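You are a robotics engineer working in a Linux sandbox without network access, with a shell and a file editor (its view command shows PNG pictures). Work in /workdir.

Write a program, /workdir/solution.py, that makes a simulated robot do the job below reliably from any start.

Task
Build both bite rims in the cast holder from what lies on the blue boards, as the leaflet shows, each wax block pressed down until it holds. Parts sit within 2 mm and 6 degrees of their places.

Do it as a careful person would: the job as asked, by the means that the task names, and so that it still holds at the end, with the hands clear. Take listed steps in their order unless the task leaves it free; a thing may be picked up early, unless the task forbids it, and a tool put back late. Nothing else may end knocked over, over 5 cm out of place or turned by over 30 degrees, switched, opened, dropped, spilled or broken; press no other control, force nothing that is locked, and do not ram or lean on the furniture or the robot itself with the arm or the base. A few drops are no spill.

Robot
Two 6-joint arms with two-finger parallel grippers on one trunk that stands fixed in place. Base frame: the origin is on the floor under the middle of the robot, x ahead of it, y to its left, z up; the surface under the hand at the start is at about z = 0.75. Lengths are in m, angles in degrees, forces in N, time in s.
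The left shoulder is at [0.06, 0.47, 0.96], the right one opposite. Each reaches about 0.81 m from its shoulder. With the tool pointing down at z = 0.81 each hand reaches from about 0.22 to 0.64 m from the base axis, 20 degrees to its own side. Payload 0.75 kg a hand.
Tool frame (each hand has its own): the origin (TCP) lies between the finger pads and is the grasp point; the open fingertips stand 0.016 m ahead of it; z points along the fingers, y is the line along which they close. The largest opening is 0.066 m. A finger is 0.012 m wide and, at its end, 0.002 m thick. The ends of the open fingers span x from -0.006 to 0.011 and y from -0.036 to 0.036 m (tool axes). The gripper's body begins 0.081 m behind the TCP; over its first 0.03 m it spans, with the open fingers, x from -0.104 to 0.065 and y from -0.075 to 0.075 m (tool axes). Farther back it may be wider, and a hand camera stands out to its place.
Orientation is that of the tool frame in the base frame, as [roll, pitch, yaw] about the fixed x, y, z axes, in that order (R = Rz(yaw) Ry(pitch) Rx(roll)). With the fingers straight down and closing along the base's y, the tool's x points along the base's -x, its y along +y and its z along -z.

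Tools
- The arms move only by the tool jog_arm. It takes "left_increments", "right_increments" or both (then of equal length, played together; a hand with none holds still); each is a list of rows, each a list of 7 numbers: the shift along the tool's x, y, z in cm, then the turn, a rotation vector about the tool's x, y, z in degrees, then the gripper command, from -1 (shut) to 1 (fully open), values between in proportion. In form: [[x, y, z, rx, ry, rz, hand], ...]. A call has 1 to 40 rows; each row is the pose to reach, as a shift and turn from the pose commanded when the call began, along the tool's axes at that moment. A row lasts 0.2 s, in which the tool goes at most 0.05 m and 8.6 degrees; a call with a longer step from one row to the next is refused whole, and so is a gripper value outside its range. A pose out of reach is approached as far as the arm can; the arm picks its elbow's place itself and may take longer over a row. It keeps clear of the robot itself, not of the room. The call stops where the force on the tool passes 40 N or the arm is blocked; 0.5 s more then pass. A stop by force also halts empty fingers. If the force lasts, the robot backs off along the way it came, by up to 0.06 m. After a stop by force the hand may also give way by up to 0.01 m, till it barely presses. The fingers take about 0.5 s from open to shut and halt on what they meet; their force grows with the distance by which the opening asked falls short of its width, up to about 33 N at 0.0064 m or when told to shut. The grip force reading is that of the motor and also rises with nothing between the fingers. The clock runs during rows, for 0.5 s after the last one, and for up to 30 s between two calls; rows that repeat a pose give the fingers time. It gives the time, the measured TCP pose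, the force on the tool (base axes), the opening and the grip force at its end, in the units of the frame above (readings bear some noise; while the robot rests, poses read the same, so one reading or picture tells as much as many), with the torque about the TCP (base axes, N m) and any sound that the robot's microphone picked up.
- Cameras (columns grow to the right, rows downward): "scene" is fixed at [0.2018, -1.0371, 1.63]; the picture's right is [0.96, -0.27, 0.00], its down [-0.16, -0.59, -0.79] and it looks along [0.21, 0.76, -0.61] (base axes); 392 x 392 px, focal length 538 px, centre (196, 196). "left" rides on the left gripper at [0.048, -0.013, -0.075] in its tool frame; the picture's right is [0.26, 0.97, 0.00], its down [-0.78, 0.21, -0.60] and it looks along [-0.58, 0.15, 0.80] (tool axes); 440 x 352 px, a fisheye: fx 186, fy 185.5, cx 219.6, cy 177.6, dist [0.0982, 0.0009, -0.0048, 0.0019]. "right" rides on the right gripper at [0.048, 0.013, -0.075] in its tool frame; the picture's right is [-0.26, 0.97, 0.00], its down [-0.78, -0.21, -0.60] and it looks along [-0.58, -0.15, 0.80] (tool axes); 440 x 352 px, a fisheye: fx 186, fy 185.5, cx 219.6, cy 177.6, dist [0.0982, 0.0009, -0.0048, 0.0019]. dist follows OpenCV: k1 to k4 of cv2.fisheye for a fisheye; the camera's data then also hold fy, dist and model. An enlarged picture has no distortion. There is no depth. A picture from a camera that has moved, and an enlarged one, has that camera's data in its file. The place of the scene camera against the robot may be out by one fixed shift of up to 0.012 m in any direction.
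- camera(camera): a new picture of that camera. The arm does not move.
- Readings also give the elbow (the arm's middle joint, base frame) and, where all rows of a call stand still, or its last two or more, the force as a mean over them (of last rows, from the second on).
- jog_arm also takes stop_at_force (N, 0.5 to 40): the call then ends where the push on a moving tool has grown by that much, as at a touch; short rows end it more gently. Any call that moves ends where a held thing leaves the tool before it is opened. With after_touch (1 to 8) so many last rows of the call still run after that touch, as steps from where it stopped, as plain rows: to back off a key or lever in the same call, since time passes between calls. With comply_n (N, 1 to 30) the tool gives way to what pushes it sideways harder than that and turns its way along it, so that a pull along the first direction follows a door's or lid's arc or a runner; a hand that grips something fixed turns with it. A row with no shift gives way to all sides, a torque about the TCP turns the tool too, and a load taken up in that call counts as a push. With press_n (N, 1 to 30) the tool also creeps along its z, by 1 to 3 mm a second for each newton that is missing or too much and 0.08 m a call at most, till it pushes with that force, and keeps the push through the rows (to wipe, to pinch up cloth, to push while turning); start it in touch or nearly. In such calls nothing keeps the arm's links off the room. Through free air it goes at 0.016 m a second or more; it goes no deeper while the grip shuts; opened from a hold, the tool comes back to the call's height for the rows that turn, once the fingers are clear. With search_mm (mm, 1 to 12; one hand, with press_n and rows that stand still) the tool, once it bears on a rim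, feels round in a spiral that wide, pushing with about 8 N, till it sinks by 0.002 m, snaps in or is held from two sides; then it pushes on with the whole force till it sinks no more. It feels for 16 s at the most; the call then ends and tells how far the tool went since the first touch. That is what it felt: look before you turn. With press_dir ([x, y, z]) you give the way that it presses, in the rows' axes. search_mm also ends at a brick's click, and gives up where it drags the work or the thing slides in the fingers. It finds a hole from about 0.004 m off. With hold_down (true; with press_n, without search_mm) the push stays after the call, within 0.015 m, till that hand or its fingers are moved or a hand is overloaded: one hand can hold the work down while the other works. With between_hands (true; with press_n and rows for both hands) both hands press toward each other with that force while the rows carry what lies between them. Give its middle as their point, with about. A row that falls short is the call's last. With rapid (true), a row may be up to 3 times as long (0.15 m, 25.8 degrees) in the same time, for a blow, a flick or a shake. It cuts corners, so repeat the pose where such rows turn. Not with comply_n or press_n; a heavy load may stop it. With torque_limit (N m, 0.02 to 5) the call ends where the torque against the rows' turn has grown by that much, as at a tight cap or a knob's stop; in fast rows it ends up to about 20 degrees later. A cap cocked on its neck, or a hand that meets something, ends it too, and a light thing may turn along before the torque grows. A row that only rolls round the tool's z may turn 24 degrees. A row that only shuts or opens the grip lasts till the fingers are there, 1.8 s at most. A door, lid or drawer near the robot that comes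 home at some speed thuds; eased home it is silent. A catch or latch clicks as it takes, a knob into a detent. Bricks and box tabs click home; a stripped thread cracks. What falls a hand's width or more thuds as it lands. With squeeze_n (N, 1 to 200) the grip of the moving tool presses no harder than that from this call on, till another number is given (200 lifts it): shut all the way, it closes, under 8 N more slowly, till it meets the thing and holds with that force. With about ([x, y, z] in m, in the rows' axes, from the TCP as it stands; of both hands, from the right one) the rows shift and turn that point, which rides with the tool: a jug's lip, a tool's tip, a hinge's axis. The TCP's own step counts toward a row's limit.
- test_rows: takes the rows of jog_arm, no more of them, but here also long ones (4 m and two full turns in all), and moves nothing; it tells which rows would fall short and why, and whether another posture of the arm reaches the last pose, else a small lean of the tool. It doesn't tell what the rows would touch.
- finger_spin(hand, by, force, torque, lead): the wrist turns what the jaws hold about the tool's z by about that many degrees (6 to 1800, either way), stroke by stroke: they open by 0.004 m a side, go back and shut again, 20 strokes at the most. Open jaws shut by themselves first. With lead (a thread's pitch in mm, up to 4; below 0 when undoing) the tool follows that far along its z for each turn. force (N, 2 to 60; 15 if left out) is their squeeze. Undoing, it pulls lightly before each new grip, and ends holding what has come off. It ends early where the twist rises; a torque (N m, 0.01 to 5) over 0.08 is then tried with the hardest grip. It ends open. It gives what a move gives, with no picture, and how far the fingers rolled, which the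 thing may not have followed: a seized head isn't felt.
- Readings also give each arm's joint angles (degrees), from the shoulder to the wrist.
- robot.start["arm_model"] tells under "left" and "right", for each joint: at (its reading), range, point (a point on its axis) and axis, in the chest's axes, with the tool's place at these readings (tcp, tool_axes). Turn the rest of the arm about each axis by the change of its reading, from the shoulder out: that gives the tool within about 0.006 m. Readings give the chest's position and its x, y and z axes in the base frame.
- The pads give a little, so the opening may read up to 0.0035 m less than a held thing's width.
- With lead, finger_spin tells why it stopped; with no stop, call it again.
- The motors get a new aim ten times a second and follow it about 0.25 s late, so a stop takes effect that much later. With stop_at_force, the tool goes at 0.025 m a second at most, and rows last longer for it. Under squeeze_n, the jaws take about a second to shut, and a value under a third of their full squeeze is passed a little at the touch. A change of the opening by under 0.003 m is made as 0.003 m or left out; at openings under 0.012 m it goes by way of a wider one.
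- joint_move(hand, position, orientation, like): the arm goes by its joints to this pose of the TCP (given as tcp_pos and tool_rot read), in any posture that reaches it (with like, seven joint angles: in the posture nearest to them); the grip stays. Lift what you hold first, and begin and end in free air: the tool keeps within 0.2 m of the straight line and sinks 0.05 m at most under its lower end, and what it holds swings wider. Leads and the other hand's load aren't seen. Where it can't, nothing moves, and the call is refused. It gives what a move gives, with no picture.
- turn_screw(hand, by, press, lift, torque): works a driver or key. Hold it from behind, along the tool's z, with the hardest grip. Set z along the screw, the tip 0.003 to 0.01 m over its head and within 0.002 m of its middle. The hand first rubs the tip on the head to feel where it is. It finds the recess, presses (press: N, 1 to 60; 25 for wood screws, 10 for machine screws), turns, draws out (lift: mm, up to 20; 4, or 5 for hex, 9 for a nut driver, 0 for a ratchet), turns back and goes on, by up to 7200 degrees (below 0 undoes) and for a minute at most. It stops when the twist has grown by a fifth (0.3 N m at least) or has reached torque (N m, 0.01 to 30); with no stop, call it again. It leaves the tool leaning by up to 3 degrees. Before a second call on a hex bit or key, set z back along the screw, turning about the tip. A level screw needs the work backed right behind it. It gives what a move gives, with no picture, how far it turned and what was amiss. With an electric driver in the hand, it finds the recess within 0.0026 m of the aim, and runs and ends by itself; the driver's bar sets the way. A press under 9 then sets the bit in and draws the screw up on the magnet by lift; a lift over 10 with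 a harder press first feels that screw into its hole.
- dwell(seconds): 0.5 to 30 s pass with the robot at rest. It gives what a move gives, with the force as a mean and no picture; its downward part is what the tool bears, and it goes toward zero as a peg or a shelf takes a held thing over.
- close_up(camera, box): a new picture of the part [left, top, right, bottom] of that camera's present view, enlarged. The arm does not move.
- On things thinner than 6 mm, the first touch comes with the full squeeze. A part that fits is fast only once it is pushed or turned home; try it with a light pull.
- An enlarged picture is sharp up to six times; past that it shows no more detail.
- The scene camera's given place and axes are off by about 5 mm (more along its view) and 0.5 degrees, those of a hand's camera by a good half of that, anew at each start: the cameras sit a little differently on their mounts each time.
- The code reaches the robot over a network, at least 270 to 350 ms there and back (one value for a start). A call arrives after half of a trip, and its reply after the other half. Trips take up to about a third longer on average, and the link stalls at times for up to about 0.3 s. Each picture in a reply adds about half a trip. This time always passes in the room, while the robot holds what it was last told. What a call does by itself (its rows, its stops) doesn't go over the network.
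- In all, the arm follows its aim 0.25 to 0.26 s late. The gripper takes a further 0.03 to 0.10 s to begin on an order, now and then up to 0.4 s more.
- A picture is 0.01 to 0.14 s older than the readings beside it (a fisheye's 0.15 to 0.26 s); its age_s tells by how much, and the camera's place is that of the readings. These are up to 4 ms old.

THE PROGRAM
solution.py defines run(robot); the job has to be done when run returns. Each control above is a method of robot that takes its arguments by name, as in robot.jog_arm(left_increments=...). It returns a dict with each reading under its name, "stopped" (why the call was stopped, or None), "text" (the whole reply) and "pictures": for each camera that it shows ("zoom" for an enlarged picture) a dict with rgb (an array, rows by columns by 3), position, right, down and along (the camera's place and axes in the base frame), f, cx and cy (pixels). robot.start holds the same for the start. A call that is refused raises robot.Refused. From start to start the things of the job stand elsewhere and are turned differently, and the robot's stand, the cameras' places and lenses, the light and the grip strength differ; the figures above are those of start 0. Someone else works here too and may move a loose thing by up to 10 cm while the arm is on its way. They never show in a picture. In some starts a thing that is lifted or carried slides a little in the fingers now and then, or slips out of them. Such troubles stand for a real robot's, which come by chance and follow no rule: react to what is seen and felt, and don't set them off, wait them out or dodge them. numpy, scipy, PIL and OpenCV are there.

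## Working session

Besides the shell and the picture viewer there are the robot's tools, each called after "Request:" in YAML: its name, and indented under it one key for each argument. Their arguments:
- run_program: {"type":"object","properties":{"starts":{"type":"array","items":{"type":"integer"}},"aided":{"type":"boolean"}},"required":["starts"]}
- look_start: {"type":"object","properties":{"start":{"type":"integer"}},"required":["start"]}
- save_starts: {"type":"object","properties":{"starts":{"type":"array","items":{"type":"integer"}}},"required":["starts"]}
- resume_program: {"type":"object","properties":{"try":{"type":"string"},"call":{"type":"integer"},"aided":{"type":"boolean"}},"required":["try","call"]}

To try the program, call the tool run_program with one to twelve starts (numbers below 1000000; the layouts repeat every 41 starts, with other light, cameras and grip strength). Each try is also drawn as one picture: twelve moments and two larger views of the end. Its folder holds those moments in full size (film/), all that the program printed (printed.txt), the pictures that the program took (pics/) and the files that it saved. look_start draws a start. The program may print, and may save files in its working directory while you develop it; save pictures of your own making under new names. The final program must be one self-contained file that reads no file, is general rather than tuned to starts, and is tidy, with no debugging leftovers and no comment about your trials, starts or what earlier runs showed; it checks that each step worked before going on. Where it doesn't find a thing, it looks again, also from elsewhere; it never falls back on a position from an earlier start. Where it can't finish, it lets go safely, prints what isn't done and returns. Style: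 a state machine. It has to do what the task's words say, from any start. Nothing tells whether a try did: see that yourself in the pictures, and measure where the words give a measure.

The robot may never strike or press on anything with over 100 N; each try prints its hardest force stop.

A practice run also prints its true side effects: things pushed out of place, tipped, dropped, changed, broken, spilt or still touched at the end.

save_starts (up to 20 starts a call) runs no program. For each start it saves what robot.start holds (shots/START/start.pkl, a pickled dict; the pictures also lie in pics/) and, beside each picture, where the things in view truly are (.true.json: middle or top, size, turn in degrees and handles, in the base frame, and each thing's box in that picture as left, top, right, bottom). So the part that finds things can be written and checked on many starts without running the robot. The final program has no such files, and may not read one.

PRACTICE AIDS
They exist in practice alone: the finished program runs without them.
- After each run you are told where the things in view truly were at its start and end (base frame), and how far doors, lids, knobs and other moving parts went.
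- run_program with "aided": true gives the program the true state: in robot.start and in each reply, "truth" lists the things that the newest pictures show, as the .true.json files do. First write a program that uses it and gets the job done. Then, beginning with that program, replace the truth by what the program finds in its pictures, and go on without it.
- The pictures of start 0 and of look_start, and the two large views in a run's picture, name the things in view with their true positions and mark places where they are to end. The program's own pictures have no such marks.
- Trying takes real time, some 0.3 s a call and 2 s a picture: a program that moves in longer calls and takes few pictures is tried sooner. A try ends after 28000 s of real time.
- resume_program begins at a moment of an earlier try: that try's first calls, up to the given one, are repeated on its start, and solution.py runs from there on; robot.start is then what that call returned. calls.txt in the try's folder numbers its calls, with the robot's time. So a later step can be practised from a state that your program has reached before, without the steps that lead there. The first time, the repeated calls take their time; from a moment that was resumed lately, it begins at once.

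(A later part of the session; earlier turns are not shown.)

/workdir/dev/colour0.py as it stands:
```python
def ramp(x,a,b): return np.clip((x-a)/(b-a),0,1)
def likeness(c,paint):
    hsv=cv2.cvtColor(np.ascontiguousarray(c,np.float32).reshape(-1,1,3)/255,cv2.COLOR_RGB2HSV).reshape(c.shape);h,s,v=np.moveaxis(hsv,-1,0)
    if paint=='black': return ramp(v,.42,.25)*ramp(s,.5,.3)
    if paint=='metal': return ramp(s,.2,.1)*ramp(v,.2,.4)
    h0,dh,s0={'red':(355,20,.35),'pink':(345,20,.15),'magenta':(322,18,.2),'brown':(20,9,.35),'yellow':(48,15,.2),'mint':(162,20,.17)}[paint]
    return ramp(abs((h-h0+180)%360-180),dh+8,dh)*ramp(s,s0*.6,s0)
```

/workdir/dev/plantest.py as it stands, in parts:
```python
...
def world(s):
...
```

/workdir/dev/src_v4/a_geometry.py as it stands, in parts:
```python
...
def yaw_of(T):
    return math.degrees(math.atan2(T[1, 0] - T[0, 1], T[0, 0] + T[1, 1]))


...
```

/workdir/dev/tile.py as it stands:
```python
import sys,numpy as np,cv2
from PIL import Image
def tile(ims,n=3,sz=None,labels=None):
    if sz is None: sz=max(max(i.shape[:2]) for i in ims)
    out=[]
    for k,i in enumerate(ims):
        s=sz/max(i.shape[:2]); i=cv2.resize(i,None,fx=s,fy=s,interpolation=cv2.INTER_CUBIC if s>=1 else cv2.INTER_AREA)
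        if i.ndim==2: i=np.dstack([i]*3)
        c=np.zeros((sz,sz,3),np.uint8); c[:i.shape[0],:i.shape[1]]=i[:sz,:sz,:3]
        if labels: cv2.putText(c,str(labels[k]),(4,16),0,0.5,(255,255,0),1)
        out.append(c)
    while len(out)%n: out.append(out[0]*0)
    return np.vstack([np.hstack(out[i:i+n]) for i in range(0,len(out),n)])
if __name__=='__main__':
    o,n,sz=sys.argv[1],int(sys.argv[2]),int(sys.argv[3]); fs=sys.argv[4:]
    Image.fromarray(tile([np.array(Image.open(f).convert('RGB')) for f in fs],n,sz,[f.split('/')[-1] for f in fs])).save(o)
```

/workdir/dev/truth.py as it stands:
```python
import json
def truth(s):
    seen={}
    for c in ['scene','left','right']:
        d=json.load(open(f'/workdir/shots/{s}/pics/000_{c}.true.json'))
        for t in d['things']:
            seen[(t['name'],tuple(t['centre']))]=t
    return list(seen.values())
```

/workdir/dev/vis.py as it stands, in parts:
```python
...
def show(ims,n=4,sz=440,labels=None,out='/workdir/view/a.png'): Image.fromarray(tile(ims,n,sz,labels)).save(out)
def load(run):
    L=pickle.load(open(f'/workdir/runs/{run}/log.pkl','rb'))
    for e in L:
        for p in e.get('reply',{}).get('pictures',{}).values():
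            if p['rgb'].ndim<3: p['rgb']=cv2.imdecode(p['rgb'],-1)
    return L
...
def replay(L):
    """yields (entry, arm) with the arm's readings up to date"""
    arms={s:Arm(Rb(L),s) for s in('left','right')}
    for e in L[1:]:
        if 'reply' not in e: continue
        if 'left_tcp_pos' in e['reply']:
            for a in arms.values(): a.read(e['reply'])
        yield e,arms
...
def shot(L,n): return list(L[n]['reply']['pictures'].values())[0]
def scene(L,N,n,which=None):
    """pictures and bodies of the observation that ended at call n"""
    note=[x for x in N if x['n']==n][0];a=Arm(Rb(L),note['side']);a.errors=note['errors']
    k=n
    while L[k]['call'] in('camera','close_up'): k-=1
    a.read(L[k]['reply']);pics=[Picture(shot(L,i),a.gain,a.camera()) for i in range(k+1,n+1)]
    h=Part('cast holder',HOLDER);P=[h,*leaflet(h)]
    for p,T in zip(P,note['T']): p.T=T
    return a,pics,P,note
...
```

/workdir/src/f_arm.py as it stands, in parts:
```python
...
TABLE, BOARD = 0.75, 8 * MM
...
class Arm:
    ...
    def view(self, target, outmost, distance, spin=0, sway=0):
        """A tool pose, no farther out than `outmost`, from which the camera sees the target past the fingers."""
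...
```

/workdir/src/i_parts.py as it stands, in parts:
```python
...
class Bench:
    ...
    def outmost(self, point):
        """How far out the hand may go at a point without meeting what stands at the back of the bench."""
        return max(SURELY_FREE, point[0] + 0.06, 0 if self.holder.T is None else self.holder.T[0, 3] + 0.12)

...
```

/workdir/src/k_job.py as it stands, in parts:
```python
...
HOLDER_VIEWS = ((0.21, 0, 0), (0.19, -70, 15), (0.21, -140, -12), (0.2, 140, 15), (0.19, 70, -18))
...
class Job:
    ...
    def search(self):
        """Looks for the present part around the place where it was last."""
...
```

```bash
cd /workdir; cat dev/plantest.py; cat dev/tr.py; cat dev/look.py; cat dev/rel.py
```

```text
from vis import *
from truth import truth
TRUENAME={'mint cast':'mint upper jaw cast','yellow cast':'yellow lower jaw cast','curved block':'curved wax block','cast holder':'twin cast holder'}
SIDE=int(os.environ.get('SIDE',90))
class R0:
    def __init__(s,n): s.start=pickle.load(open(f'/workdir/shots/{n}/start.pkl','rb'))
def world(s):
    j=Job(R0(s));tr=truth(s);used=[]
    for p in(j.bench.holder,*j.bench.parts):
        n=TRUENAME.get(p.name) or ('straight %s wax block'%p.name.split()[1] if p.shape.straight else p.name)
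        t=[t for t in tr if t['name']==n and t not in used][0];used.append(t);p.T=true_pose(t,p.shape)
        if t['tilt']>60: p.T=p.T@pose(p.shape.middle,rot(1,SIDE))@pose(-p.shape.middle)
    f=j.bench.floor;f.weight[:]=1;f.votes[0]=(f.cells[...,0]<max(t['centre'][0] for t in tr if 'rim board' in t['name'])+.11)
    for t in tr:
        if 'rim board' in t['name']:
            m=(abs((f.cells-t['centre'][:2])@rot(2,t['yaw'])[:2,:2])<[.1,.095]).all(-1);f.votes[1][m]=1;f.votes[0][m]=0
    for p in(j.bench.holder,*j.bench.parts):
        m=p.shape.touches(apply(inv(p.T),np.dstack([f.cells,np.full(f.SIZE,.74)])[...,None,:]))[...,0];f.votes[:,m]=0
    f.update()
    if os.path.exists(f'/workdir/runs/017_start{s}/floor.pkl'): f.votes=pickle.load(open(f'/workdir/runs/017_start{s}/floor.pkl','rb')).astype(float)
    for p in(j.bench.holder,*j.bench.parts): f.account_for(p)
    return j
if __name__=='__main__':
  for s in map(int,sys.argv[1:]):
    j=world(s);o='';t0=time.time()
    for p in j.bench.parts:
        o+=' |'
        if os.environ.get('FLIP'): p.T=p.shape.rolled(p.T,180)
        try:
            for k in range(6):
                R=Route(j.arms,j.bench,p);a,g=R.best_hold(None,0);pc=R.costs([(a,g)],p.T,12*MM)[0];st=R.best_stage((a,g),False)
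                o+=' %s%d:%d'%(a.side[0],g.width*1e3,round(np.degrees(np.arcsin(-(p.T@g.T)[2,0]))))+('(%.0f)'%pc if pc>4 else '')
                if st is None: c=R.seat_costs([(a,g)]);o+=' e%d c%.0f'%(a.joints(p.twins(j.bench.place_of(p))[c.argmin()]@g.T)[2],c.min());break
                p.T=st;p.stagings+=1;o+='>%d'%tilt_of(st) if tilt_of(st)>1 else ''
                if 60<tilt_of(st)<80: p.T=j.bench.other_stances(p)[0] if 'plate' in p.name else p.shape.laid(p.T,j.bench.floor.under(p.middle()))
        except Setback: o+=' X'
        p.offset=p.seat;p.T=p.base.T@p.offset
    print(s,o,'%.0fs'%(time.time()-t0))
from vis import *
L=load(sys.argv[1]);side=sys.argv[2];names=sys.argv[5:]
for n in range(int(sys.argv[3]),int(sys.argv[4])+1):
    e=L[n];r=e.get('reply',{})
    s=' | '.join('%s %s y%.0f t%.0f'%(t['name'][:9],np.round(np.array(t['centre'])*1e3).astype(int),t['yaw'],t['tilt']) for k in names for t in r.get('truth') or [] if k in t['name'] and 'rim' not in t['name'])
    if side+'_tcp_pos' in r: print(n,e['call'][:3],np.round(np.array(r[side+'_tcp_pos'])*1e3,1),r[side+'_tool_rot'],r[side+'_contact_force'],r[side+'_grip_width'],s)
    else: print(n,e['call'],s)
from vis import *
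ims=[];lab=[];sz=int(sys.argv[1]);cols=int(sys.argv[2])
for spec in sys.argv[3:]:
    run,ns=spec.split(':');run=run if '_' in run else '015_start'+run
    L=load(run);N=notes(run)
    for n in map(int,ns.split(',')):
        a,pics,P,note=scene(L,N,n);p=P[note['part']+1];pic=pics[-1];eye=inv(pic.T)
        bodies=[Body(p.shape,eye@p.T),a.fingers()]+[Body(q.shape,eye@q.T,fixed=True) for q in P if q is not p and q.T is not None and np.linalg.norm(q.middle()-p.middle())<.1]
        ims.append(draw(pic,bodies,1.5,crop=True));lab.append(f"{run[4:]} {n}")
show(ims,cols,sz,lab)
import sys,re,glob,numpy as np
np.set_printoptions(precision=1,suppress=True,linewidth=200,sign=' ',floatmode='fixed')
R={}
for f in sorted(sum((glob.glob(f'/workdir/runs/{a}_start*/trace.txt') for a in sys.argv[1:]),[])):
    M=[];o=f.split('/')[-2]
    for l in open(f):
        m=re.search(r'miss \[(.*?)\]',l)
        if m: M.append(np.array(m.group(1).split(),float))
        m=re.search(r'done release (.*) \[',l)
        if m: R.setdefault(m.group(1).replace('first ','').replace('second ',''),[]).append((o,M[-2],M[-1]))
for k,v in R.items():
    A=np.array([x[2] for x in v]);B=np.array([x[1] for x in v])
    print(k,'mean',A.mean(0)[[0,1,2,5]],'sd',A.std(0)[[0,1,2,5]],'across',np.sort(np.hypot(*A[:,:2].T)),'yaw max %.1f'%abs(A[:,5]).max())
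```

```bash
cd /workdir; for s in 47 55 49 52 54 58 59; do echo == $s; grep -c . runs/019_start$s/trace.txt; cat runs/019_start$s/printed.txt | cut -c1-150; done; sed -n 1,200p runs/019_start52/trace.txt | cut -c1-190 | sed -n 30,100p
```

```text
== 47
312
Setback in grasp: the upper baseplate is not where it was expected
Setback in grasp: the upper baseplate is not where it was expected
Setback in align: the mint cast is not where it was expected
Setback in grasp: the right arm was stopped: stopped in row 6 (right hand): the held thing left the tool; the commanded pose is now the measured one
Setback in align: the mint cast is not where it was expected
Both bite rims are built.
calls 598 cpu 190
== 55
208
Both bite rims are built.
calls 434 cpu 106
== 49
177
Setback in choose: the mint cast has not been found
Setback in approach: the second pink block is not where it was expected
Both bite rims are built.
calls 415 cpu 90
== 52
206
Both bite rims are built.
calls 443 cpu 100
== 54
169
Both bite rims are built.
calls 378 cpu 89
== 58
144
Both bite rims are built.
calls 333 cpu 84
== 59
210
Setback in choose: the mint cast has not been found
Setback in carry: the right arm was stopped: stopped in row 5 (right hand): the held thing left the tool; the commanded pose is now the measured one
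Setback in set_down: the right arm was stopped: stopped in row 21 (right hand): the held thing left the tool; the commanded pose is now the measured o
Both bite rims are built.
calls 460 cpu 109
 123  256     settle 2 calls [-0.6  0.1 -0.7  0.0  0.0 -0.2]
 124  256     obs *70 70 s [78, 74]  err[-0.5 -2.5 -0.6] yaw -0.7 tilt 0.3/2.0 miss [ 0.1 -0.6  6.7  0.2  0.2 -0.1] H err[-0.7 -1.4 -0.5] 
 127  261     press 1 [-2.98, 2.53, 8.16]
 128  263     grip 67.0 -> 66.0
 130  266     obs *78 78 78 s [80, 75]  err[-0.3 -1.5  0.4] yaw -1.1 tilt 0.0/0.0 miss [ 0.3  0.4  0.5 -0.4 -0.2 -0.4] H err[-0.4 -1.2 -0.5] 
 130  266 done release mint cast [ 502.7  101.5  772.9]
 130  266   hold upper baseplate left w 55 lean -7 q [-48.2  35.6  96.9  -5.3  49.7 -65.4] cost 0.0+0.3
 132  277     obs *69 69 s [73]  err[-0.5 -3.1 -0.4] yaw -0.9 tilt 0.2/0.0
 134  283     obs *70 71 s [74]  err[-0.5 -3.3 -0.3] yaw -0.9 tilt 0.3/0.0
 137  289     settle 2 calls [-0.1  0.3  0.3 -0.2 -0.5  0.1]
 138  292     grip 0.0 -> 53.4
 140  294     obs 70 *70 70 70 s [75]  err[-0.7 -2.7 -0.5] yaw -1.0 tilt 1.1/0.0 held [ 0.3  0.0  0.1  0.1  0.6  0.0]
 142  305     obs *67 67 s [72, 75, 75]  err[-0.7 -1.9  0.1] yaw -0.7 tilt 0.2/0.0 miss [-0.8 -1.8 40.3  0.1 -0.1  0.1] H err[-0.3 -1.4 -0.5] 
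 145  313     settle 2 calls [ 0.5 -0.2  0.5 -1.1  0.5  0.0]
 146  313     obs *71 71 s [75, 63, 69]  err[-0.4 -1.8 -0.7] yaw -0.8 tilt 1.4/1.0 miss [-0.0  1.1  9.8 -0.6 -1.2 -0.1] H err[-1.1 -1.7 -0.7] 
 150  321     settle 3 calls [-0.1  0.1 -0.2  0.0 -0.1  0.1]
 151  321     obs *70 70 s [74, 75, 66]  err[-0.5 -1.8 -0.8] yaw -0.6 tilt 0.5/0.0 miss [-0.2 -0.5  8.4  0.3 -0.1  0.2] H err[-0.6 -1.8 -0.4] 
 154  327     press 1 [-1.67, 1.68, 8.87]
 155  328     grip 64.0 -> 64.2
 157  331     obs *67 66 66 s [72, 65, 73]  err[ 0.6 -2.2  0.3] yaw -0.6 tilt 0.5/0.0 miss [ 0.6  0.2  0.3  0.1  0.2  0.2] H err[-0.1 -1.5 -0.3] 
 157  331 done release upper baseplate [ 501.7  100.8  781.9]
 157  331   hold curved block left w 10 lean -8 q [ -3.8  24.4 119.2  15.2  39.3  60.9] cost 0.0+0.0
 159  341     obs *75 77 s [79]  err[-4.2 -4.4 -3.0] yaw -1.7 tilt 0.3/0.0
 161  347     obs *73 76 s [79]  err[-4.2 -4.8 -3.1] yaw -1.7 tilt 0.3/0.0
 166  357     settle 4 calls [ 0.5  0.6 -0.6 -0.1 -0.2  0.1]
 167  359     grip 0.0 -> 10.5
 169  361     obs 72 72 *73 72 s [77]  err[-3.3 -4.5 -3.9] yaw -1.1 tilt 1.2/2.0 held [ 0.0  0.8 -0.4  0.7  1.6 -0.6]
 171  373     obs *67 67 s [73, 83, 73]  err[-0.5 -1.4 -0.6] yaw -1.4 tilt 0.6/0.0 miss [ 0.0 -1.0 38.9 -0.4  0.0  0.1] H err[-0.3 -1.8 -0.5] 
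 173  376     obs *66 67 s [73, 84, 72]  err[-0.6 -2.4 -0.6] yaw -0.6 tilt 0.1/0.0 miss [-0.5  0.5  2.0 -0.0 -0.1 -0.2] H err[-0.8 -2.4 -0.6] 
 176  382     settle 2 calls [ 0.1  0.1  1.1 -0.2  0.2  0.0]
 177  382     obs *67 67 s [74, 83, 70]  err[ 0.0 -1.9 -0.4] yaw -0.5 tilt 0.6/0.0 miss [ 0.4 -0.1  4.3  0.3 -0.6  0.2] H err[-0.8 -2.4 -0.7] 
 179  385     obs *69 68 s [75, 83, 70]  err[-0.7 -1.7 -1.1] yaw -0.8 tilt 0.2/0.0 miss [ 0.3  0.9  1.5 -0.0 -0.2 -0.4] H err[-1.5 -2.0 -0.6] 
 184  394     settle 4 calls [-0.2  0.5 -0.0 -0.0  0.1  0.0]
 186  396     obs *67 67 s [73, 83, 71]  err[-0.2 -2.0 -0.3] yaw -0.4 tilt 0.4/0.0 miss [-0.6  0.3  1.1 -0.0 -0.4  0.5] H err[-0.7 -2.5 -0.4] 
 189  401    !! heard: snap
 190  403     press 3 [4.74, -4.26, 18.28]
 191  404     grip 19.5 -> 20.4
 193  407     obs *70 70 70 s [74, 84, 75]  err[ 0.1 -2.1 -0.4] yaw -0.7 tilt 0.0/0.0 miss [-0.7 -0.4 -0.2 -0.1  0.1  0.6] H err[-0.4 -2.3 -0.1] 
 193  407 done release curved block [ 489.1  101.9  792.8]
 193  407   hold first red block right w 10 lean 9 q [ 41.2  57.8  50.4  10.0  68.1 -99.5] cost 12.1+14.9
 196  424     obs *68 68 42 54 s [71] A err[-0.3 -3.0  0.7] yaw -1.0 tilt 0.1/0.0
 196  424   hold first red block right w 24 lean 8 q [44.2 55.6 54.5 -0.4 62.2 -1.5] cost 2.4+9.3
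 198  432     obs *58 58 47 51 s [62] A err[-0.3 -2.9  0.5] yaw -1.0 tilt 0.1/0.0
 200  437     obs *61 62 s [64] A err[-0.1 -2.7  0.5] yaw -0.9 tilt 0.1/0.0
 203  444     settle 2 calls [ 0.2  0.3  0.2  0.2 -0.0 -0.1]
 204  445     grip 0.0 -> 22.8
 206  448     obs 61 *61 60 60 s [66] A err[-0.4 -2.2  0.1] yaw -0.3 tilt 0.3/0.0 held [ 0.1 -0.0  0.7 -0.5  0.2 -0.7]
 206  448   stage [ 360.0   20.0  756.0] 90 0
 208  455     obs *58 60 s [63] A err[ 0.4 -2.0 -1.0] yaw -0.3 tilt 0.0/1.0 held [-0.2 -0.3  1.5 -0.6  0.1 -0.4]
 211  463     grip 33.0 -> 33.9
 213  465     obs *64 64 52 57 s [67]  err[-0.2 -2.2 -0.0] yaw -0.4 tilt 0.0/0.0
 213  465 done set_down first red block [ 359.8   19.8  756.0]
 213  465   hold first red block left w 10 lean -8 q [-60.6  48.1  72.0  11.4  55.5 114.8] cost 0.0+0.1
 217  487     obs *67 67 42 38 s [71]  err[ 1.3 -2.3  0.9] yaw -0.4 tilt 0.1/0.0
 219  492     obs *76 76 s [78]  err[ 1.0 -2.4  0.7] yaw -0.5 tilt 0.0/0.0
 221  497     settle 1 calls [ 0.4 -0.9 -0.4 -0.1 -0.1  0.1]
 222  499     grip 0.0 -> 8.7
 224  501     obs *64 64 64 64 s [70]  err[ 0.9 -2.7  0.2] yaw -1.4 tilt 0.2/0.0 held [-0.5 -0.1 -0.6  0.0 -0.0  0.3]
 226  507     obs *48 48 s [57, 62, 71]  err[-0.4 -1.1 -0.8] yaw -1.1 tilt 0.4/0.0 miss [ 1.7  1.5 46.0  0.0 -0.3  0.0] H err[-1.1 -1.0 -0.9] 
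 229  514     settle 2 calls [ 0.0 -0.9  0.3 -0.3  0.1  0.2]
 230  514     obs *50 49 s [58, 62, 69]  err[-0.7 -2.3 -0.6] yaw -0.8 tilt 0.4/0.0 miss [ 0.5 -0.0 15.1  0.2 -0.3  0.6] H err[-1.4 -1.4 -0.6] 
 232  519     settle 1 calls [ 0.1 -0.5 -0.2 -0.1 -0.1  0.0]
 233  519     obs *50 50 s [58, 64, 67]  err[-0.6 -2.3 -0.7] yaw -1.2 tilt 0.3/0.0 miss [ 0.1  0.2  2.9  0.1 -0.2  0.2] H err[-1.7 -1.7 -0.6] 
 235  521     obs *49 49 s [59, 65, 67]  err[-0.1 -2.1 -0.1] yaw -1.4 tilt 0.8/0.0 miss [-0.2  1.1  1.4  0.6 -0.1  0.2] H err[-1.4 -1.6 -0.6] 
 238  527     settle 2 calls [ 0.5 -0.3 -0.6  0.0 -0.1  0.3]
 240  529     obs *49 49 s [58, 67, 66]  err[ 0.2 -2.5 -1.0] yaw -1.5 tilt 0.5/0.0 miss [-0.4  0.2  1.6  0.2 -0.1 -0.2] H err[-1.0 -2.3 -0.5] 
 242  533    !! heard: snap
 243  534     press 2 [0.34, -0.29, 13.82]
 244  536     grip 19.0 -> 18.9
 246  538     obs *66 71 71 s [73, 68, 70]  err[-0.3 -1.5 -0.6] yaw -0.8 tilt 0.7/0.0 miss [-0.1  0.3  0.4  0.1 -0.6  0.3] H err[-1.2 -1.3 -0.9] 
 246  538 done release first red block [ 515.8  121.4  792.0]
```

```bash
cd /workdir/dev; cat truth.py; ls ../shots; cat > /tmp/hv.py <<'E'
import sys; sys.path.insert(0,'/workdir/dev')
from plantest import *
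for s in range(20):
    j=world(s);h=j.bench.holder.T;c=h[:3,3].copy();c[2]=TABLE;j.bench.holder.T=None
    print(s,(c*1e3).round(),'%.0f'%yaw_of(h),[''.join('x' if a.view(c,j.bench.outmost(c),*v) is not None else '.' for v in HOLDER_VIEWS) for a in j.arms])
E
python /tmp/hv.py; head -20 ../runs/019_start46/trace.txt; cat ../runs/019_start46/printed.txt | head
```

```text
import json
def truth(s):
    seen={}
    for c in ['scene','left','right']:
        d=json.load(open(f'/workdir/shots/{s}/pics/000_{c}.true.json'))
        for t in d['things']:
            seen[(t['name'],tuple(t['centre']))]=t
    return list(seen.values())
0
1
10
11
12
13
14
15
16
17
18
19
2
3
4
5
6
7
8
9
0 [395. -41. 750.] 169 ['x.xx.', 'xxxxx']
1 [524.   6. 750.] 148 ['x.xx.', 'x.xx.']
2 [406. 120. 750.] -63 ['xxxxx', 'x.x..']
3 [522. -46. 750.] -93 ['x.xx.', 'x.xx.']
4 [546. -86. 750.] 1 ['x.x..', 'xxxx.']
5 [590.  75. 750.] 84 ['x.xx.', 'x....']
6 [535.  -6. 750.] 156 ['x.xx.', 'x.xx.']
7 [418. 129. 750.] -43 ['xxxxx', 'x.x..']
8 [475.  18. 750.] -76 ['xxxx.', 'x.xx.']
9 [522.  54. 750.] 157 ['x.xx.', 'x.x..']
10 [485. -13. 750.] -84 ['x.xx.', 'xxxx.']
11 [503.  58. 750.] -89 ['x.xx.', 'x.x..']
12 [507.  27. 750.] -88 ['x.xx.', 'x.xx.']
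13 [370. 173. 750.] 174 ['xxxxx', 'x.x..']
14 [542.  60. 750.] 155 ['x.xx.', 'x.x..']
15 [543.  28. 750.] -92 ['x.xx.', 'x.x..']
16 [443.   8. 750.] -77 ['xxxx.', 'xxxx.']
17 [438.  38. 750.] 179 ['xxxxx', 'x.xx.']
18 [399. -30. 750.] -135 ['xxxx.', 'xxxxx']
19 [569. -33. 750.] -40 ['x.x..', 'x.x..']
  19   60   XX calibrate the right camera has not found the holder
  21   64 done recover None None
  37  117   XX calibrate the right camera has not found the holder
  39  122 done recover None None
  55  176   XX calibrate the right camera has not found the holder
  57  180 done recover None None
  73  234   XX calibrate the right camera has not found the holder
  75  238 done recover None None
  91  292   XX calibrate the right camera has not found the holder
  93  296 done recover None None
 109  350   XX calibrate the right camera has not found the holder
 111  354 done recover None None
 127  408   XX calibrate the right camera has not found the holder
 129  412 done recover None None
 145  466   XX calibrate the right camera has not found the holder
 147  470 done recover None None
 163  524   XX calibrate the right camera has not found the holder
 165  528 done recover None None
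 181  582   XX calibrate the right camera has not found the holder
 183  586 done recover None None
Setback in calibrate: the right camera has not found the holder
Setback in calibrate: the right camera has not found the holder
Setback in calibrate: the right camera has not found the holder
Setback in calibrate: the right camera has not found the holder
Setback in calibrate: the right camera has not found the holder
Setback in calibrate: the right camera has not found the holder
Setback in calibrate: the right camera has not found the holder
Setback in calibrate: the right camera has not found the holder
Setback in calibrate: the right camera has not found the holder
Setback in calibrate: the right camera has not found the holder
```

```bash
cd /workdir/dev; cat > /tmp/hv.py <<'E'
import sys; sys.path.insert(0,'/workdir/dev')
from plantest import *
j=world(0);j.bench.holder.T=None;a=j.arms[1]
for c in ((.59,.075),(.62,.14),(.45,.2),(.569,-.033)):
    c=np.array([*c,TABLE]);print(c)
    for d in (.19,.21,.24,.28):
        print(d,' '.join('%4d:'%sp+''.join('x' if a.view(c,j.bench.outmost(c),d,sp,sw) is not None else '.' for sw in (-30,-15,0,15,30)) for sp in (-140,-105,-70,-35,0,35,70,105,140)))
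E
python /tmp/hv.py
```

```text
[0.59 0.07 0.75]
0.19 -140:..... -105:.....  -70:.....  -35:.....    0:.....   35:.....   70:.....  105:.....  140:.....
0.21 -140:..xx. -105:.....  -70:.....  -35:.xx..    0:.xxx.   35:..xx.   70:.....  105:.....  140:.xx..
0.24 -140:.xxx. -105:.xxxx  -70:.xxx.  -35:.xxx.    0:.xxxx   35:.xxxx   70:.xxx.  105:.xxx.  140:.xxx.
0.28 -140:xxxxx -105:xxxxx  -70:xxxxx  -35:xxxxx    0:xxxxx   35:.xxxx   70:.xxxx  105:.xxxx  140:xxxxx
[0.62 0.14 0.75]
0.19 -140:..... -105:.....  -70:.....  -35:.....    0:.....   35:.....   70:.....  105:.....  140:.....
0.21 -140:..... -105:.....  -70:.....  -35:.....    0:.....   35:.....   70:.....  105:.....  140:.....
0.24 -140:..xx. -105:..x..  -70:..x..  -35:.xxx.    0:.xxx.   35:..xx.   70:.....  105:.....  140:.xx..
0.28 -140:.xxx. -105:.xxx.  -70:.xxx.  -35:.xxx.    0:.xxx.   35:.xxx.   70:.xxx.  105:.xxx.  140:.xxx.
[0.45 0.2  0.75]
0.19 -140:..... -105:.....  -70:.....  -35:.....    0:.....   35:.....   70:.....  105:.....  140:.....
0.21 -140:..x.. -105:.....  -70:.....  -35:.x...    0:.xxx.   35:..x..   70:.....  105:.....  140:.....
0.24 -140:.xxx. -105:.xxx.  -70:.xxx.  -35:xxxx.    0:.xxx.   35:.xxxx   70:.xxx.  105:.xxx.  140:.xxx.
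0.28 -140:xxxxx -105:xxxxx  -70:xxxxx  -35:xxxxx    0:xxxxx   35:xxxxx   70:xxxxx  105:xxxxx  140:xxxxx
[ 0.57 -0.03  0.75]
0.19 -140:..xx. -105:.....  -70:.xx..  -35:.xx..    0:..xx.   35:...x.   70:...x.  105:..x..  140:.xx..
0.21 -140:.xxxx -105:.xxx.  -70:.xxx.  -35:.xxx.    0:.xxx.   35:..xxx   70:..xxx  105:.xxx.  140:.xxx.
0.24 -140:xxxxx -105:xxxxx  -70:.xxxx  -35:xxxxx    0:.xxxx   35:.xxxx   70:.xxxx  105:.xxxx  140:.xxx.
0.28 -140:xxxxx -105:.xxxx  -70:xxxxx  -35:xxxxx    0:xxxxx   35:.xxxx   70:.xxxx  105:xxxxx  140:xxxxx
```

```bash
cd /workdir; cut -c1-170 runs/019_start47/trace.txt | sed -n 1,135p | grep -v settle
```

```text
  26   77 calibrated [ 1.7  1.0  2.6  1.4  1.0  1.1] err[ 0.5 -1.9  0.0] yaw  0.4 tilt 0.0/0.0
  92  182   found mint cast err[ 3.2 -0.6  4.4] yaw  0.4 tilt 0.4/0.0 0.63@505,432
  92  182   found upper baseplate err[ 1.9 -1.6  0.1] yaw  0.8 tilt 0.8/0.0 0.67@363,237 0.67@364,235
  92  182   found curved block err[ 0.0 -2.4  4.8] yaw  2.8 tilt 22.0/22.0 0.69@511,340 0.66@512,340
  92  182   found first red block err[ 2.2 -1.8  0.7] yaw  0.6 tilt 9.4/0.0 0.50@330,162 0.61@334,163 0.54@426,256
  92  182   found second red block err[ 3.1 -3.5 -1.7] yaw  0.9 tilt 8.5/0.0 0.50@330,162 0.61@334,163 0.54@426,256
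  92  182   found yellow cast err[ 0.6 -3.1  0.5] yaw  0.0 tilt 0.7/0.0 0.80@330,-48 0.69@330,-49 0.69@331,-46 0.71@330,-46
  92  182   found lower baseplate err[ 0.9 -4.2 -1.4] yaw  0.7 tilt 16.7/16.0 0.64@335,-129 0.65@335,-129
  92  182   found first pink block err[ 0.8 -2.7 -0.4] yaw  0.2 tilt 2.8/0.0 0.50@321,25 0.62@321,21 0.53@488,-234 0.63@322,24 0.62@320,25
  92  182   found second pink block err[-1.1 -3.3  0.6] yaw -0.0 tilt 1.3/0.0 0.50@321,25 0.62@321,21 0.53@488,-234 0.63@322,24 0.62@320,25
  92  182   hold mint cast left w 57 lean 48 q [ -23.4   32.7  121.7   96.7   39.4 -143.5] cost 7.7+14.0
  94  189     obs *66 66 s [71]  err[ 3.5 -1.0  3.1] yaw  0.5 tilt 0.8/0.0
  96  193     obs *63 64 s [68]  err[ 3.3 -0.7  2.6] yaw  0.3 tilt 1.0/0.0
  99  199     grip 0.0 -> 56.3
 101  201     obs 64 64 *64 64 s [68]  err[ 4.0 -0.5  1.7] yaw  0.5 tilt 2.0/1.0 held [-0.6 -0.0 -0.3  0.1 -0.3 -0.1]
 103  209     obs *61 61 s [67, 71]  err[ 0.1 -2.2 -0.2] yaw  0.3 tilt 0.1/1.0 miss [ 1.1  0.6 40.1 -0.2 -0.4  0.1] H err[ 0.4 -2.3  0.1] 
 106  214     obs *64 64 s [69, 60]  err[ 0.5 -1.7 -0.2] yaw  0.1 tilt 0.3/0.0 miss [ 0.1  0.6  8.5  0.1  0.3 -0.4] H err[ 0.6 -2.2  0.0] 
 109  220     press 1 [4.41, -4.97, 5.6]
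 110  221     grip 66.0 -> 66.0
 112  224     obs *63 64 63 s [68, 67]  err[ 0.3 -2.0  0.7] yaw  0.5 tilt 0.2/0.0 miss [ 0.6 -0.4  0.1 -0.0  0.1  0.1] H err[ 0.5 -2.5  0.3] 
 112  224 done release mint cast [576.3 -26.0 773.6]
 112  224   hold upper baseplate left w 16 lean -39 q [-38.3  51.8  72.5  -3.1  94.5  -5.1] cost 6.2+12.1
 114  233     obs *72 71 s [77]  err[ 0.6 -0.1 -2.5] yaw  0.8 tilt 0.1/0.0
 116  239     obs *72 72 s [77]  err[ 1.0 -0.2 -1.9] yaw  0.7 tilt 0.1/0.0
 119  250     grip 0.0 -> 17.3
 121  252     obs 0 -2 *4 6 s [22]  err[-1.1 -1.2 27.4] yaw  6.6 tilt 0.2/0.0 held [-0.3 -1.1  0.5 -0.1 -0.1  0.0]
 121  252   XX observe the upper baseplate is not where it was expected
 122  254     grip 24.5 -> 25.0
 124  258 done recover upper baseplate [ 362.9  238.8  790.4]
 127  262 done search upper baseplate [ 367.5  236.9  760.8]
 127  262   hold upper baseplate left w 16 lean -37 q [-39.8  50.3  74.7   0.0  91.4   0.4] cost 38.2+12.1
 129  270     obs *73 73 32 36 s [77]  err[ 1.7 -1.1 -2.3] yaw -0.1 tilt 0.1/0.0
 131  275     obs *72 73 s [77]  err[ 1.5 -1.1 -1.9] yaw -0.3 tilt 0.1/0.0
 135  289     grip 0.0 -> 17.4
 137  291     obs -13 -10 -5 *7 s [14]  err[-6.1 -0.5 27.0] yaw 20.6 tilt 0.2/0.0 held [-0.7 -0.5  0.6 -0.1 -0.3  0.1]
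 137  291   XX observe the upper baseplate is not where it was expected
 138  293     grip 24.5 -> 25.0
 140  297 done recover upper baseplate [ 365.9  238.5  790.0]
 143  301 done search upper baseplate [ 375.2  236.2  760.4]
 143  301   hold upper baseplate left w 16 lean -38 q [-44.6  50.7  74.7  10.0  91.7  12.4] cost 5.1+12.1
 145  309     obs *74 73 34 39 s [78]  err[ 1.6 -1.0 -2.6] yaw  0.8 tilt 0.1/0.0
 147  314     obs *72 72 s [77]  err[ 1.4 -0.8 -2.1] yaw  0.4 tilt 0.1/0.0
 150  322     grip 0.0 -> 17.5
 152  325     obs 71 70 *72 73 s [79]  err[ 1.2 -0.1 -0.2] yaw -0.4 tilt 7.1/9.0 held [-3.6 -0.4 -1.3 -4.2 -2.5 -5.4]
 155  338     obs *76 79 s [81, 0, 70]  err[ 1.0 -2.7 -1.5] yaw  0.5 tilt 1.1/3.0 miss [ 0.8 -0.6 39.4  1.0  0.2 -0.4] H err[ 0.8 -2.4 -0.0] 
 161  347     obs *77 78 s [81, 19, 64]  err[ 0.6 -2.6 -1.2] yaw  0.3 tilt 1.3/2.0 miss [-0.1 -0.0 10.6  0.7 -1.1 -0.6] H err[ 0.8 -2.4  0.0] 
 161  347   XX observe the mint cast is not where it was expected
 163  351 done recover upper baseplate [576.3 -23.8 831.7]
 163  351   stage [ 460.0  190.0  762.8] -120 0
 165  358     obs *76 78 s [80]  err[ 1.4 -2.0 -1.0] yaw -0.4 tilt 1.4/2.0 held [-4.5 -0.7 -0.4 -6.6 -2.6 -7.0]
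 168  364     grip 24.5 -> 24.9
 170  367     obs *77 78 43 55 s [80]  err[ 1.9 -1.8 -1.6] yaw -0.4 tilt 0.1/0.0
 170  367 done set_down upper baseplate [ 460.9  189.2  761.4]
 176  384     obs *66 65 65 s [73, 72]  err[-0.6 -2.1  1.1] yaw  0.4 tilt 0.2/0.0 miss [ 0.9  0.2  1.1 -0.4 -0.1  0.1] H err[ 0.2 -2.2 -0.3] 
 176  384 done review upper baseplate [ 460.9  189.2  761.4]
 176  384   hold upper baseplate left w 16 lean 40 q [ -51.6   48.2   79.8   40.7   72.6 -128.4] cost 7.4+16.0
 179  400     obs *69 70 30 32 s [73]  err[ 1.6 -2.3  0.0] yaw -0.0 tilt 0.4/0.0
 181  405     obs *67 67 s [72]  err[ 1.5 -2.1 -0.3] yaw -0.0 tilt 0.5/0.0
 183  414     grip 0.0 -> 15.6
 185  417     obs *65 43 63 67 s [70]  err[ 1.7 -2.2  0.4] yaw  0.2 tilt 7.4/7.0 held [ 1.0  0.7  0.1  9.0 -0.6 -0.5]
 185  417   stage [ 410.0   90.0  754.8] 180 0
 187  424     obs *64 65 s [69]  err[ 1.5 -2.5 -0.6] yaw  0.5 tilt 0.2/1.0 held [ 1.1  0.7  0.0  9.3 -0.5 -0.5]
 190  430     grip 24.5 -> 24.8
 192  433     obs *75 74 29 31 s [78]  err[ 1.2 -3.2 -0.4] yaw -0.1 tilt 0.3/0.0
 192  433 done set_down upper baseplate [ 411.2   86.8  754.6]
 192  433   hold upper baseplate right w 55 lean -32 q [  51.2   59.3   55.6   27.0   44.0  124.0] cost 1.7+16.7
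 195  449     obs *78 79 46 48 s [82]  err[-1.2 -2.5 -0.5] yaw -0.2 tilt 0.2/0.0
 195  449   hold upper baseplate right w 55 lean 40 q [ 50.0  57.4  62.5  42.9  37.1 -70.8] cost 4.4+19.0
 197  461     obs *68 68 25 38 s [74]  err[-0.7 -3.1 -0.2] yaw -0.0 tilt 0.3/0.0
 197  461   hold upper baseplate right w 55 lean -32 q [  51.2   59.4   55.4   27.2   44.6  124.1] cost 1.7+16.7
 199  472     obs *79 80 48 44 s [82]  err[-0.9 -2.7 -0.2] yaw -0.2 tilt 0.1/0.0
 199  472   hold upper baseplate right w 55 lean 40 q [ 50.0  57.4  62.5  42.7  37.1 -70.7] cost 4.4+19.0
 201  483     obs *67 67 23 39 s [74]  err[-0.7 -3.2  0.0] yaw -0.0 tilt 0.3/0.0
 203  488     obs *62 62 s [69]  err[-0.7 -3.0 -0.1] yaw  0.1 tilt 0.2/0.0
 205  494     grip 0.0 -> 53.2
 206  497    !! stopped in row 6 (right hand): the held thing left the tool; the commanded pose is now the measured one
 206  497   XX grasp the right arm was stopped: stopped in row 6 (right hand): the held thing left the tool; the commanded pose is now the measured one
 207  500     grip 64.0 -> 64.3
 209  504 done recover upper baseplate [ 409.3   87.6  785.7]
 213  516 done search upper baseplate [ 411.5   88.0  752.6]
 213  516   hold upper baseplate right w 55 lean -33 q [  51.2   59.3   56.5   28.2   42.4  119.4] cost 1.8+16.7
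 216  532     obs *80 81 47 45 s [83]  err[-0.6 -2.5 -0.2] yaw -0.0 tilt 0.1/0.0
 218  537     obs *80 81 s [84]  err[-0.8 -2.2 -0.3] yaw  0.0 tilt 0.1/0.0
 222  546     grip 0.0 -> 52.6
 224  549     obs 80 *81 81 81 s [84]  err[-1.0 -2.1  0.3] yaw  0.2 tilt 0.9/0.0 held [-0.8 -0.2  1.6 -0.5  0.4 -0.4]
 226  556     obs *74 74 s [78, 0, 80]  err[ 0.1 -1.9 -0.5] yaw -0.2 tilt 0.7/0.0 miss [-2.1  0.2 40.9 -0.1 -0.7 -0.2] H err[-0.2 -2.1 -0.6] 
 230  562     obs *74 74 s [79, 13, 77]  err[ 0.1 -1.4 -1.0] yaw  0.0 tilt 0.9/0.0 miss [ 0.0  0.6  7.8  0.8 -0.4 -0.0] H err[-0.1 -2.1  0.0] 
 230  562   XX observe the mint cast is not where it was expected
 232  567 done recover upper baseplate [573.6 -27.9 830.6]
 232  567   stage [ 440.0 -180.0  762.8] 90 0
 235  586     obs *76 76 s [81]  err[ 1.1 -1.9  0.6] yaw  0.2 tilt 2.3/3.0 held [-1.6 -0.0  3.1  0.4  3.1  0.1]
 239  594     grip 64.0 -> 63.4
 241  597     obs *76 78 35 40 s [81]  err[ 0.5 -2.0 -0.3] yaw  0.1 tilt 0.2/0.0
 241  597 done set_down upper baseplate [ 441.5 -178.0  762.7]
 246  609     obs *66 66 66 s [73, 73]  err[-0.5 -1.9  1.2] yaw  0.4 tilt 0.2/0.0 miss [ 1.0  0.3  1.1 -0.4 -0.2  0.1] H err[ 0.3 -1.9 -0.1] 
 246  609 done review upper baseplate [ 441.5 -178.0  762.7]
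 246  609   hold upper baseplate right w 55 lean -40 q [ 51.8  33.2 114.0 -82.6  32.0 -56.3] cost 2.4+15.8
 248  620     obs *63 63 34 49 s [67]  err[ 0.9 -2.2  0.3] yaw  0.0 tilt 0.1/0.0
 250  626     obs *65 64 s [69]  err[ 0.5 -2.4  0.1] yaw  0.2 tilt 0.1/0.0
 253  633     grip 0.0 -> 53.6
 255  635     obs 65 *65 65 65 s [69]  err[ 1.3 -2.0  0.5] yaw -0.1 tilt 1.0/1.0 held [ 0.1 -0.0  0.6  0.2 -0.2  0.5]
 258  654     obs *66 66 s [69, 64, 73]  err[ 0.3 -1.5 -0.9] yaw  0.3 tilt 0.0/0.0 miss [-0.0  0.4 40.5  0.2  0.1 -0.0] H err[-0.1 -1.4 -0.6] 
 261  659     obs *64 64 s [68, 55, 71]  err[-0.0 -0.6  0.0] yaw -0.1 tilt 0.6/0.0 miss [-0.0  1.3  9.0  0.1  0.6 -0.4] H err[ 0.1 -0.9 -0.2] 
 263  662     obs *63 63 s [68, 57, 72]  err[ 0.2 -1.0 -0.0] yaw -0.4 tilt 0.4/1.0 miss [ 0.6 -0.3  9.1  0.1  0.4  0.2] H err[ 0.1 -0.9 -0.3] 
 266  668     press 1 [0.55, 0.29, 7.45]
 267  670     grip 64.0 -> 64.5
 269  672     obs *62 64 65 s [70, 40, 77]  err[ 0.3 -0.7  0.0] yaw  0.1 tilt 0.1/0.0 miss [-0.3  0.1  0.4  0.1  0.2  0.4] H err[ 0.2 -1.0 -0.5] 
 269  672 done release upper baseplate [577.3 -23.7 781.7]
 269  672   hold curved block left w 10 lean 29 q [ -5.2  31.0 115.7 -77.4  23.8  79.4] cost 3.4+10.3
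 272  688     obs 18 *69 s [75] A err[ 2.9 -1.4  3.0] yaw  1.9 tilt 24.0/24.0
 272  688   hold curved block left w 10 lean -4 q [ -9.5  35.9  95.4 -16.3  47.0 -19.6] cost 0.3+17.4
 274  696     obs 30 *64 s [70] A err[ 2.8 -1.8  3.4] yaw  2.2 tilt 24.3/24.0
 274  696   hold curved block left w 10 lean 8 q [ -7.7  33.1 103.5 -29.0  34.5  12.7] cost 0.5+18.0
 276  703     obs 28 *60 s [67] A err[ 3.1 -1.7  3.1] yaw  2.6 tilt 23.7/24.0
 278  709     obs 24 *71 s [74] A err[ 2.2 -1.4  4.0] yaw  0.8 tilt 24.3/24.0
 280  714     grip 0.0 -> 10.5
 282  716     obs 67 67 *67 69 s [73] A err[ 2.0 -1.3  2.8] yaw  0.2 tilt 27.6/28.0 held [-0.2 -0.0  0.5  7.7 -3.8  3.6]
 282  716   stage [ 480.0  300.0  764.0] 90 0
 284  725     obs *62 62 s [67] A err[ 2.2 -1.2  2.1] yaw -1.6 tilt 2.7/3.0 held [-0.2  0.0  1.5  6.9 -1.6  5.5]
 287  732     grip 19.5 -> 20.4
 289  734     obs *53 53 s [60]  err[ 2.5 -1.9  1.0] yaw  0.9 tilt 0.1/0.0
 289  734 done set_down curved block [ 480.5  296.1  765.0]
 289  734   hold curved block left w 10 lean -40 q [ -5.2  39.3 100.0 -51.2  53.2 -53.9] cost 10.4+6.7
 292  750     obs *71 71 s [78]  err[ 2.8 -1.1  1.1] yaw  0.6 tilt 0.2/0.0
```

```bash
cd /workdir; cat > dev/grips.py <<'E'
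import sys,re,glob,collections
R=collections.defaultdict(list)
for f in sorted(sum((glob.glob(f'/workdir/runs/{a}_start*/trace.txt') for a in sys.argv[1:]),[])):
    o=f.split('/')[-2];h=None;open_=None
    for l in open(f):
        m=re.search(r'hold (.*) (left|right) w (\d+) lean (-?\d+)',l)
        if m: h=(m.group(1).replace('first ','').replace('second ',''),int(m.group(3)),int(m.group(4)))
        m=re.search(r'^ *(\d+).*grip 0.0 -> ([\d.]+)',l)
        if m: open_=[o[:3]+':'+o[9:]+':'+m.group(1),h[2],float(m.group(2)),''];R[h[:2]].append(open_)
        if open_ and 'XX' in l: open_[3]='drop' if 'left the tool' in l else 'lost' if 'not where' in l else 'other';open_=None
        if 'done release' in l or 'done set_down' in l: open_=None
for k,v in sorted(R.items()):
    print(k,len(v),'bad',[(x[0],x[1],x[2],x[3]) for x in v if x[3]], 'leans',sorted(x[1] for x in v) if k[1]==16 else '')
E
python dev/grips.py 017 018 019
```

```text
('curved block', 10) 36 bad [] leans 
('lower baseplate', 15) 1 bad [] leans 
('lower baseplate', 16) 1 bad [] leans [32]
('lower baseplate', 55) 30 bad [('017:10:451', -17, 53.1, 'drop')] leans 
('mint cast', 57) 8 bad [] leans 
('mint cast', 58) 27 bad [('017:10:119', -24, 57.3, 'drop'), ('019:41:107', -6, 57.2, 'drop')] leans 
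('pink block', 10) 46 bad [('018:19:340', -32, 8.8, 'other')] leans 
('pink block', 29) 9 bad [] leans 
('red block', 10) 60 bad [('018:6:231', -32, 9.0, 'lost'), ('018:6:274', -32, 9.0, 'lost'), ('019:44:217', -32, 8.9, 'other'), ('019:44:313', 32, 8.7, 'other'), ('019:53:276', -14, 9.0, 'other')] leans 
('red block', 24) 3 bad [] leans 
('upper baseplate', 15) 7 bad [('017:14:146', -32, 15.8, 'lost'), ('017:14:183', -32, 13.0, 'lost'), ('017:14:245', 32, 13.4, 'drop'), ('017:14:261', -32, 13.2, 'lost'), ('017:14:287', -40, 15.8, 'lost')] leans 
('upper baseplate', 16) 9 bad [('019:47:119', -39, 17.3, 'lost'), ('019:47:135', -37, 17.4, 'lost'), ('019:47:150', -38, 17.5, 'lost')] leans [-41, -39, -38, -37, -32, 4, 32, 33, 40]
('upper baseplate', 55) 33 bad [('017:0:153', -31, 52.8, 'lost'), ('017:0:181', -24, 52.5, 'lost'), ('017:0:209', -40, 53.4, 'lost'), ('017:10:172', -24, 53.8, 'lost'), ('017:10:200', -32, 52.5, 'lost'), ('018:6:327', -37, 26.1, 'other'), ('019:47:205', 40, 53.2, 'drop'), ('019:47:222', -33, 52.6, 'lost'), ('019:56:145', -24, 53.8, 'drop')] leans 
('yellow cast', 57) 5 bad [] leans 
('yellow cast', 58) 28 bad [('018:14:346', -23, 57.2, 'other'), ('018:14:404', -8, 57.2, 'other'), ('019:56:266', -8, 57.3, 'drop'), ('019:56:419', -44, 57.3, 'drop'), ('019:59:300', -4, 57.3, 'drop'), ('019:59:321', 46, 57.8, 'drop')] leans 
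```

```bash
cd /workdir; grep -h "found mint" runs/019_start*/trace.txt runs/018_start*/trace.txt| cut -c1-150; cat > /tmp/mc.py <<'E'
import sys; sys.path.insert(0,'/workdir/dev')
from vis import *
ims=[];lab=[]
for run in ('019_start49','019_start59'):
    L=load(run);tr=None
    for n,(e,arms) in enumerate(replay(L)):
        k=L.index(e) if False else None
    for k,e in enumerate(L[:100]):
        if e['call']=='close_up':
            t=[t for t in e['reply'].get('truth') or [] if t['name']=='mint upper jaw cast']
            if t and k>22: ims.append(np.asarray(shot(L,k)['rgb']));lab.append(f'{run[4:]} {k}')
print(lab)
show(ims[:12],4,400,lab[:12])
E
python /tmp/mc.py
```

```text
 101  198   found mint cast err[-1.4  0.9  4.3] yaw  0.4 tilt 6.7/8.0 0.41@516,297
  98  181   found mint cast err[-4.8  0.4  0.8] yaw  0.4 tilt 10.8/11.0 0.48@491,319
  92  182   found mint cast err[ 3.2 -0.6  4.4] yaw  0.4 tilt 0.4/0.0 0.63@505,432
 101  186   found mint cast  
 142  270   found mint cast err[ 2.7 -1.3  2.2] yaw  0.3 tilt 11.3/11.0 0.49@521,359
  90  179   found mint cast err[-2.5 -1.4 -0.9] yaw -0.5 tilt 1.9/0.0 0.57@397,321
  92  193   found mint cast err[ 0.4  0.4  0.2] yaw -0.4 tilt 0.8/0.0 0.51@494,214
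  99  176   found mint cast err[-0.3  2.3  0.7] yaw  0.6 tilt 2.4/0.0 0.58@434,429
  94  186   found mint cast err[-3.2  0.3  4.3] yaw  0.2 tilt 0.3/0.0 0.59@493,416
  86  172   found mint cast err[-4.4  6.7 -0.2] yaw  0.2 tilt 1.0/0.0 0.55@480,378 0.54@478,379
 103  202   found mint cast err[ 0.8 -4.2  1.8] yaw  0.2 tilt 9.9/9.0 0.63@416,132 0.68@415,132 0.55@417,134 0.45@418,132
 106  207   found mint cast  
 148  292   found mint cast err[-3.7  1.5  2.0] yaw -0.2 tilt 1.0/0.0 0.48@501,358
  96  191   found mint cast err[-2.8  0.4  1.2] yaw  0.3 tilt 0.5/0.0 0.57@359,286
 108  209   found mint cast err[-1.1  4.4  1.6] yaw  0.2 tilt 0.3/0.0 0.72@434,381
  95  179   found mint cast err[-3.9  0.9  2.2] yaw  0.3 tilt 0.2/0.0 0.61@493,416
  90  182   found mint cast err[ 0.3  2.0  1.1] yaw  0.5 tilt 0.4/0.0 0.65@412,-16 0.60@412,-16 0.47@414,-14 0.45@414,-13
  84  180   found mint cast err[-0.9  1.5  3.6] yaw  0.3 tilt 1.3/0.0 0.47@422,203 0.62@422,202
  91  179   found mint cast err[ 1.3 -0.3  2.9] yaw  0.1 tilt 0.4/0.0 0.57@503,432
 383  900   found mint cast err[-1.1 -1.6  0.3] yaw  2.0 tilt 0.0/0.0 
 425  985   found mint cast err[-1.1 -1.6  0.3] yaw  2.0 tilt 0.0/0.0 
 481 1097   found mint cast err[-1.1 -1.6  0.3] yaw  2.0 tilt 0.0/0.0 
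 523 1182   found mint cast err[-1.1 -1.6  0.3] yaw  2.0 tilt 0.0/0.0 
 567 1272   found mint cast err[-1.1 -1.6  0.3] yaw  2.0 tilt 0.0/0.0 
 625 1387   found mint cast err[-1.1 -1.6  0.3] yaw  2.0 tilt 0.0/0.0 
 667 1472   found mint cast err[-1.1 -1.6  0.3] yaw  2.0 tilt 0.0/0.0 
 709 1560   found mint cast err[-1.1 -1.6  0.3] yaw  2.0 tilt 0.0/0.0 
 766 1675   found mint cast err[-1.1 -1.6  0.3] yaw  2.0 tilt 0.0/0.0 
 807 1759   found mint cast err[-1.1 -1.6  0.3] yaw  2.0 tilt 0.0/0.0 
  97  178   found mint cast err[ 0.9  2.5  0.7] yaw -1.3 tilt 14.1/11.0 0.59@305,457
  94  176   found mint cast err[-5.6 -3.0  1.7] yaw  0.2 tilt 0.1/0.0 0.60@351,469
['start49 26', 'start49 28', 'start49 29', 'start49 31', 'start49 32', 'start49 33', 'start49 34', 'start49 35', 'start49 37', 'start49 38', 'start49 39', 'start49 40', 'start49 42', 'start49 44', 'start49 45', 'start49 47', 'start49 49', 'start49 50', 'start49 51', 'start49 52', 'start49 53', 'start49 54', 'start49 56', 'start49 58', 'start49 61', 'start49 63', 'start49 64', 'start49 65', 'start49 66', 'start49 67', 'start49 68', 'start49 70', 'start49 71', 'start49 72', 'start49 73', 'start49 75', 'start49 76', 'start49 77', 'start49 78', 'start49 79', 'start49 80', 'start49 82', 'start49 83', 'start49 84', 'start49 85', 'start49 86', 'start49 88', 'start49 89', 'start49 91', 'start49 92', 'start49 94', 'start49 95', 'start49 96', 'start49 97', 'start49 99', 'start59 25', 'start59 28', 'start59 32', 'start59 35', 'start59 37', 'start59 38', 'start59 39', 'start59 40', 'start59 42', 'start59 43', 'start59 44', 'start59 45', 'start59 47', 'start59 48', 'start59 50', 'start59 51', 'start59 52', 'start59 54', 'start59 55', 'start59 56', 'start59 57', 'start59 58', 'start59 59', 'start59 61', 'start59 63', 'start59 64', 'start59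 65', 'start59 66', 'start59 67', 'start59 68', 'start59 69', 'start59 71', 'start59 72', 'start59 74', 'start59 77', 'start59 78', 'start59 79', 'start59 80', 'start59 82', 'start59 83', 'start59 84', 'start59 85', 'start59 86', 'start59 88', 'start59 90', 'start59 91', 'start59 93', 'start59 94', 'start59 95', 'start59 97', 'start59 98']
```

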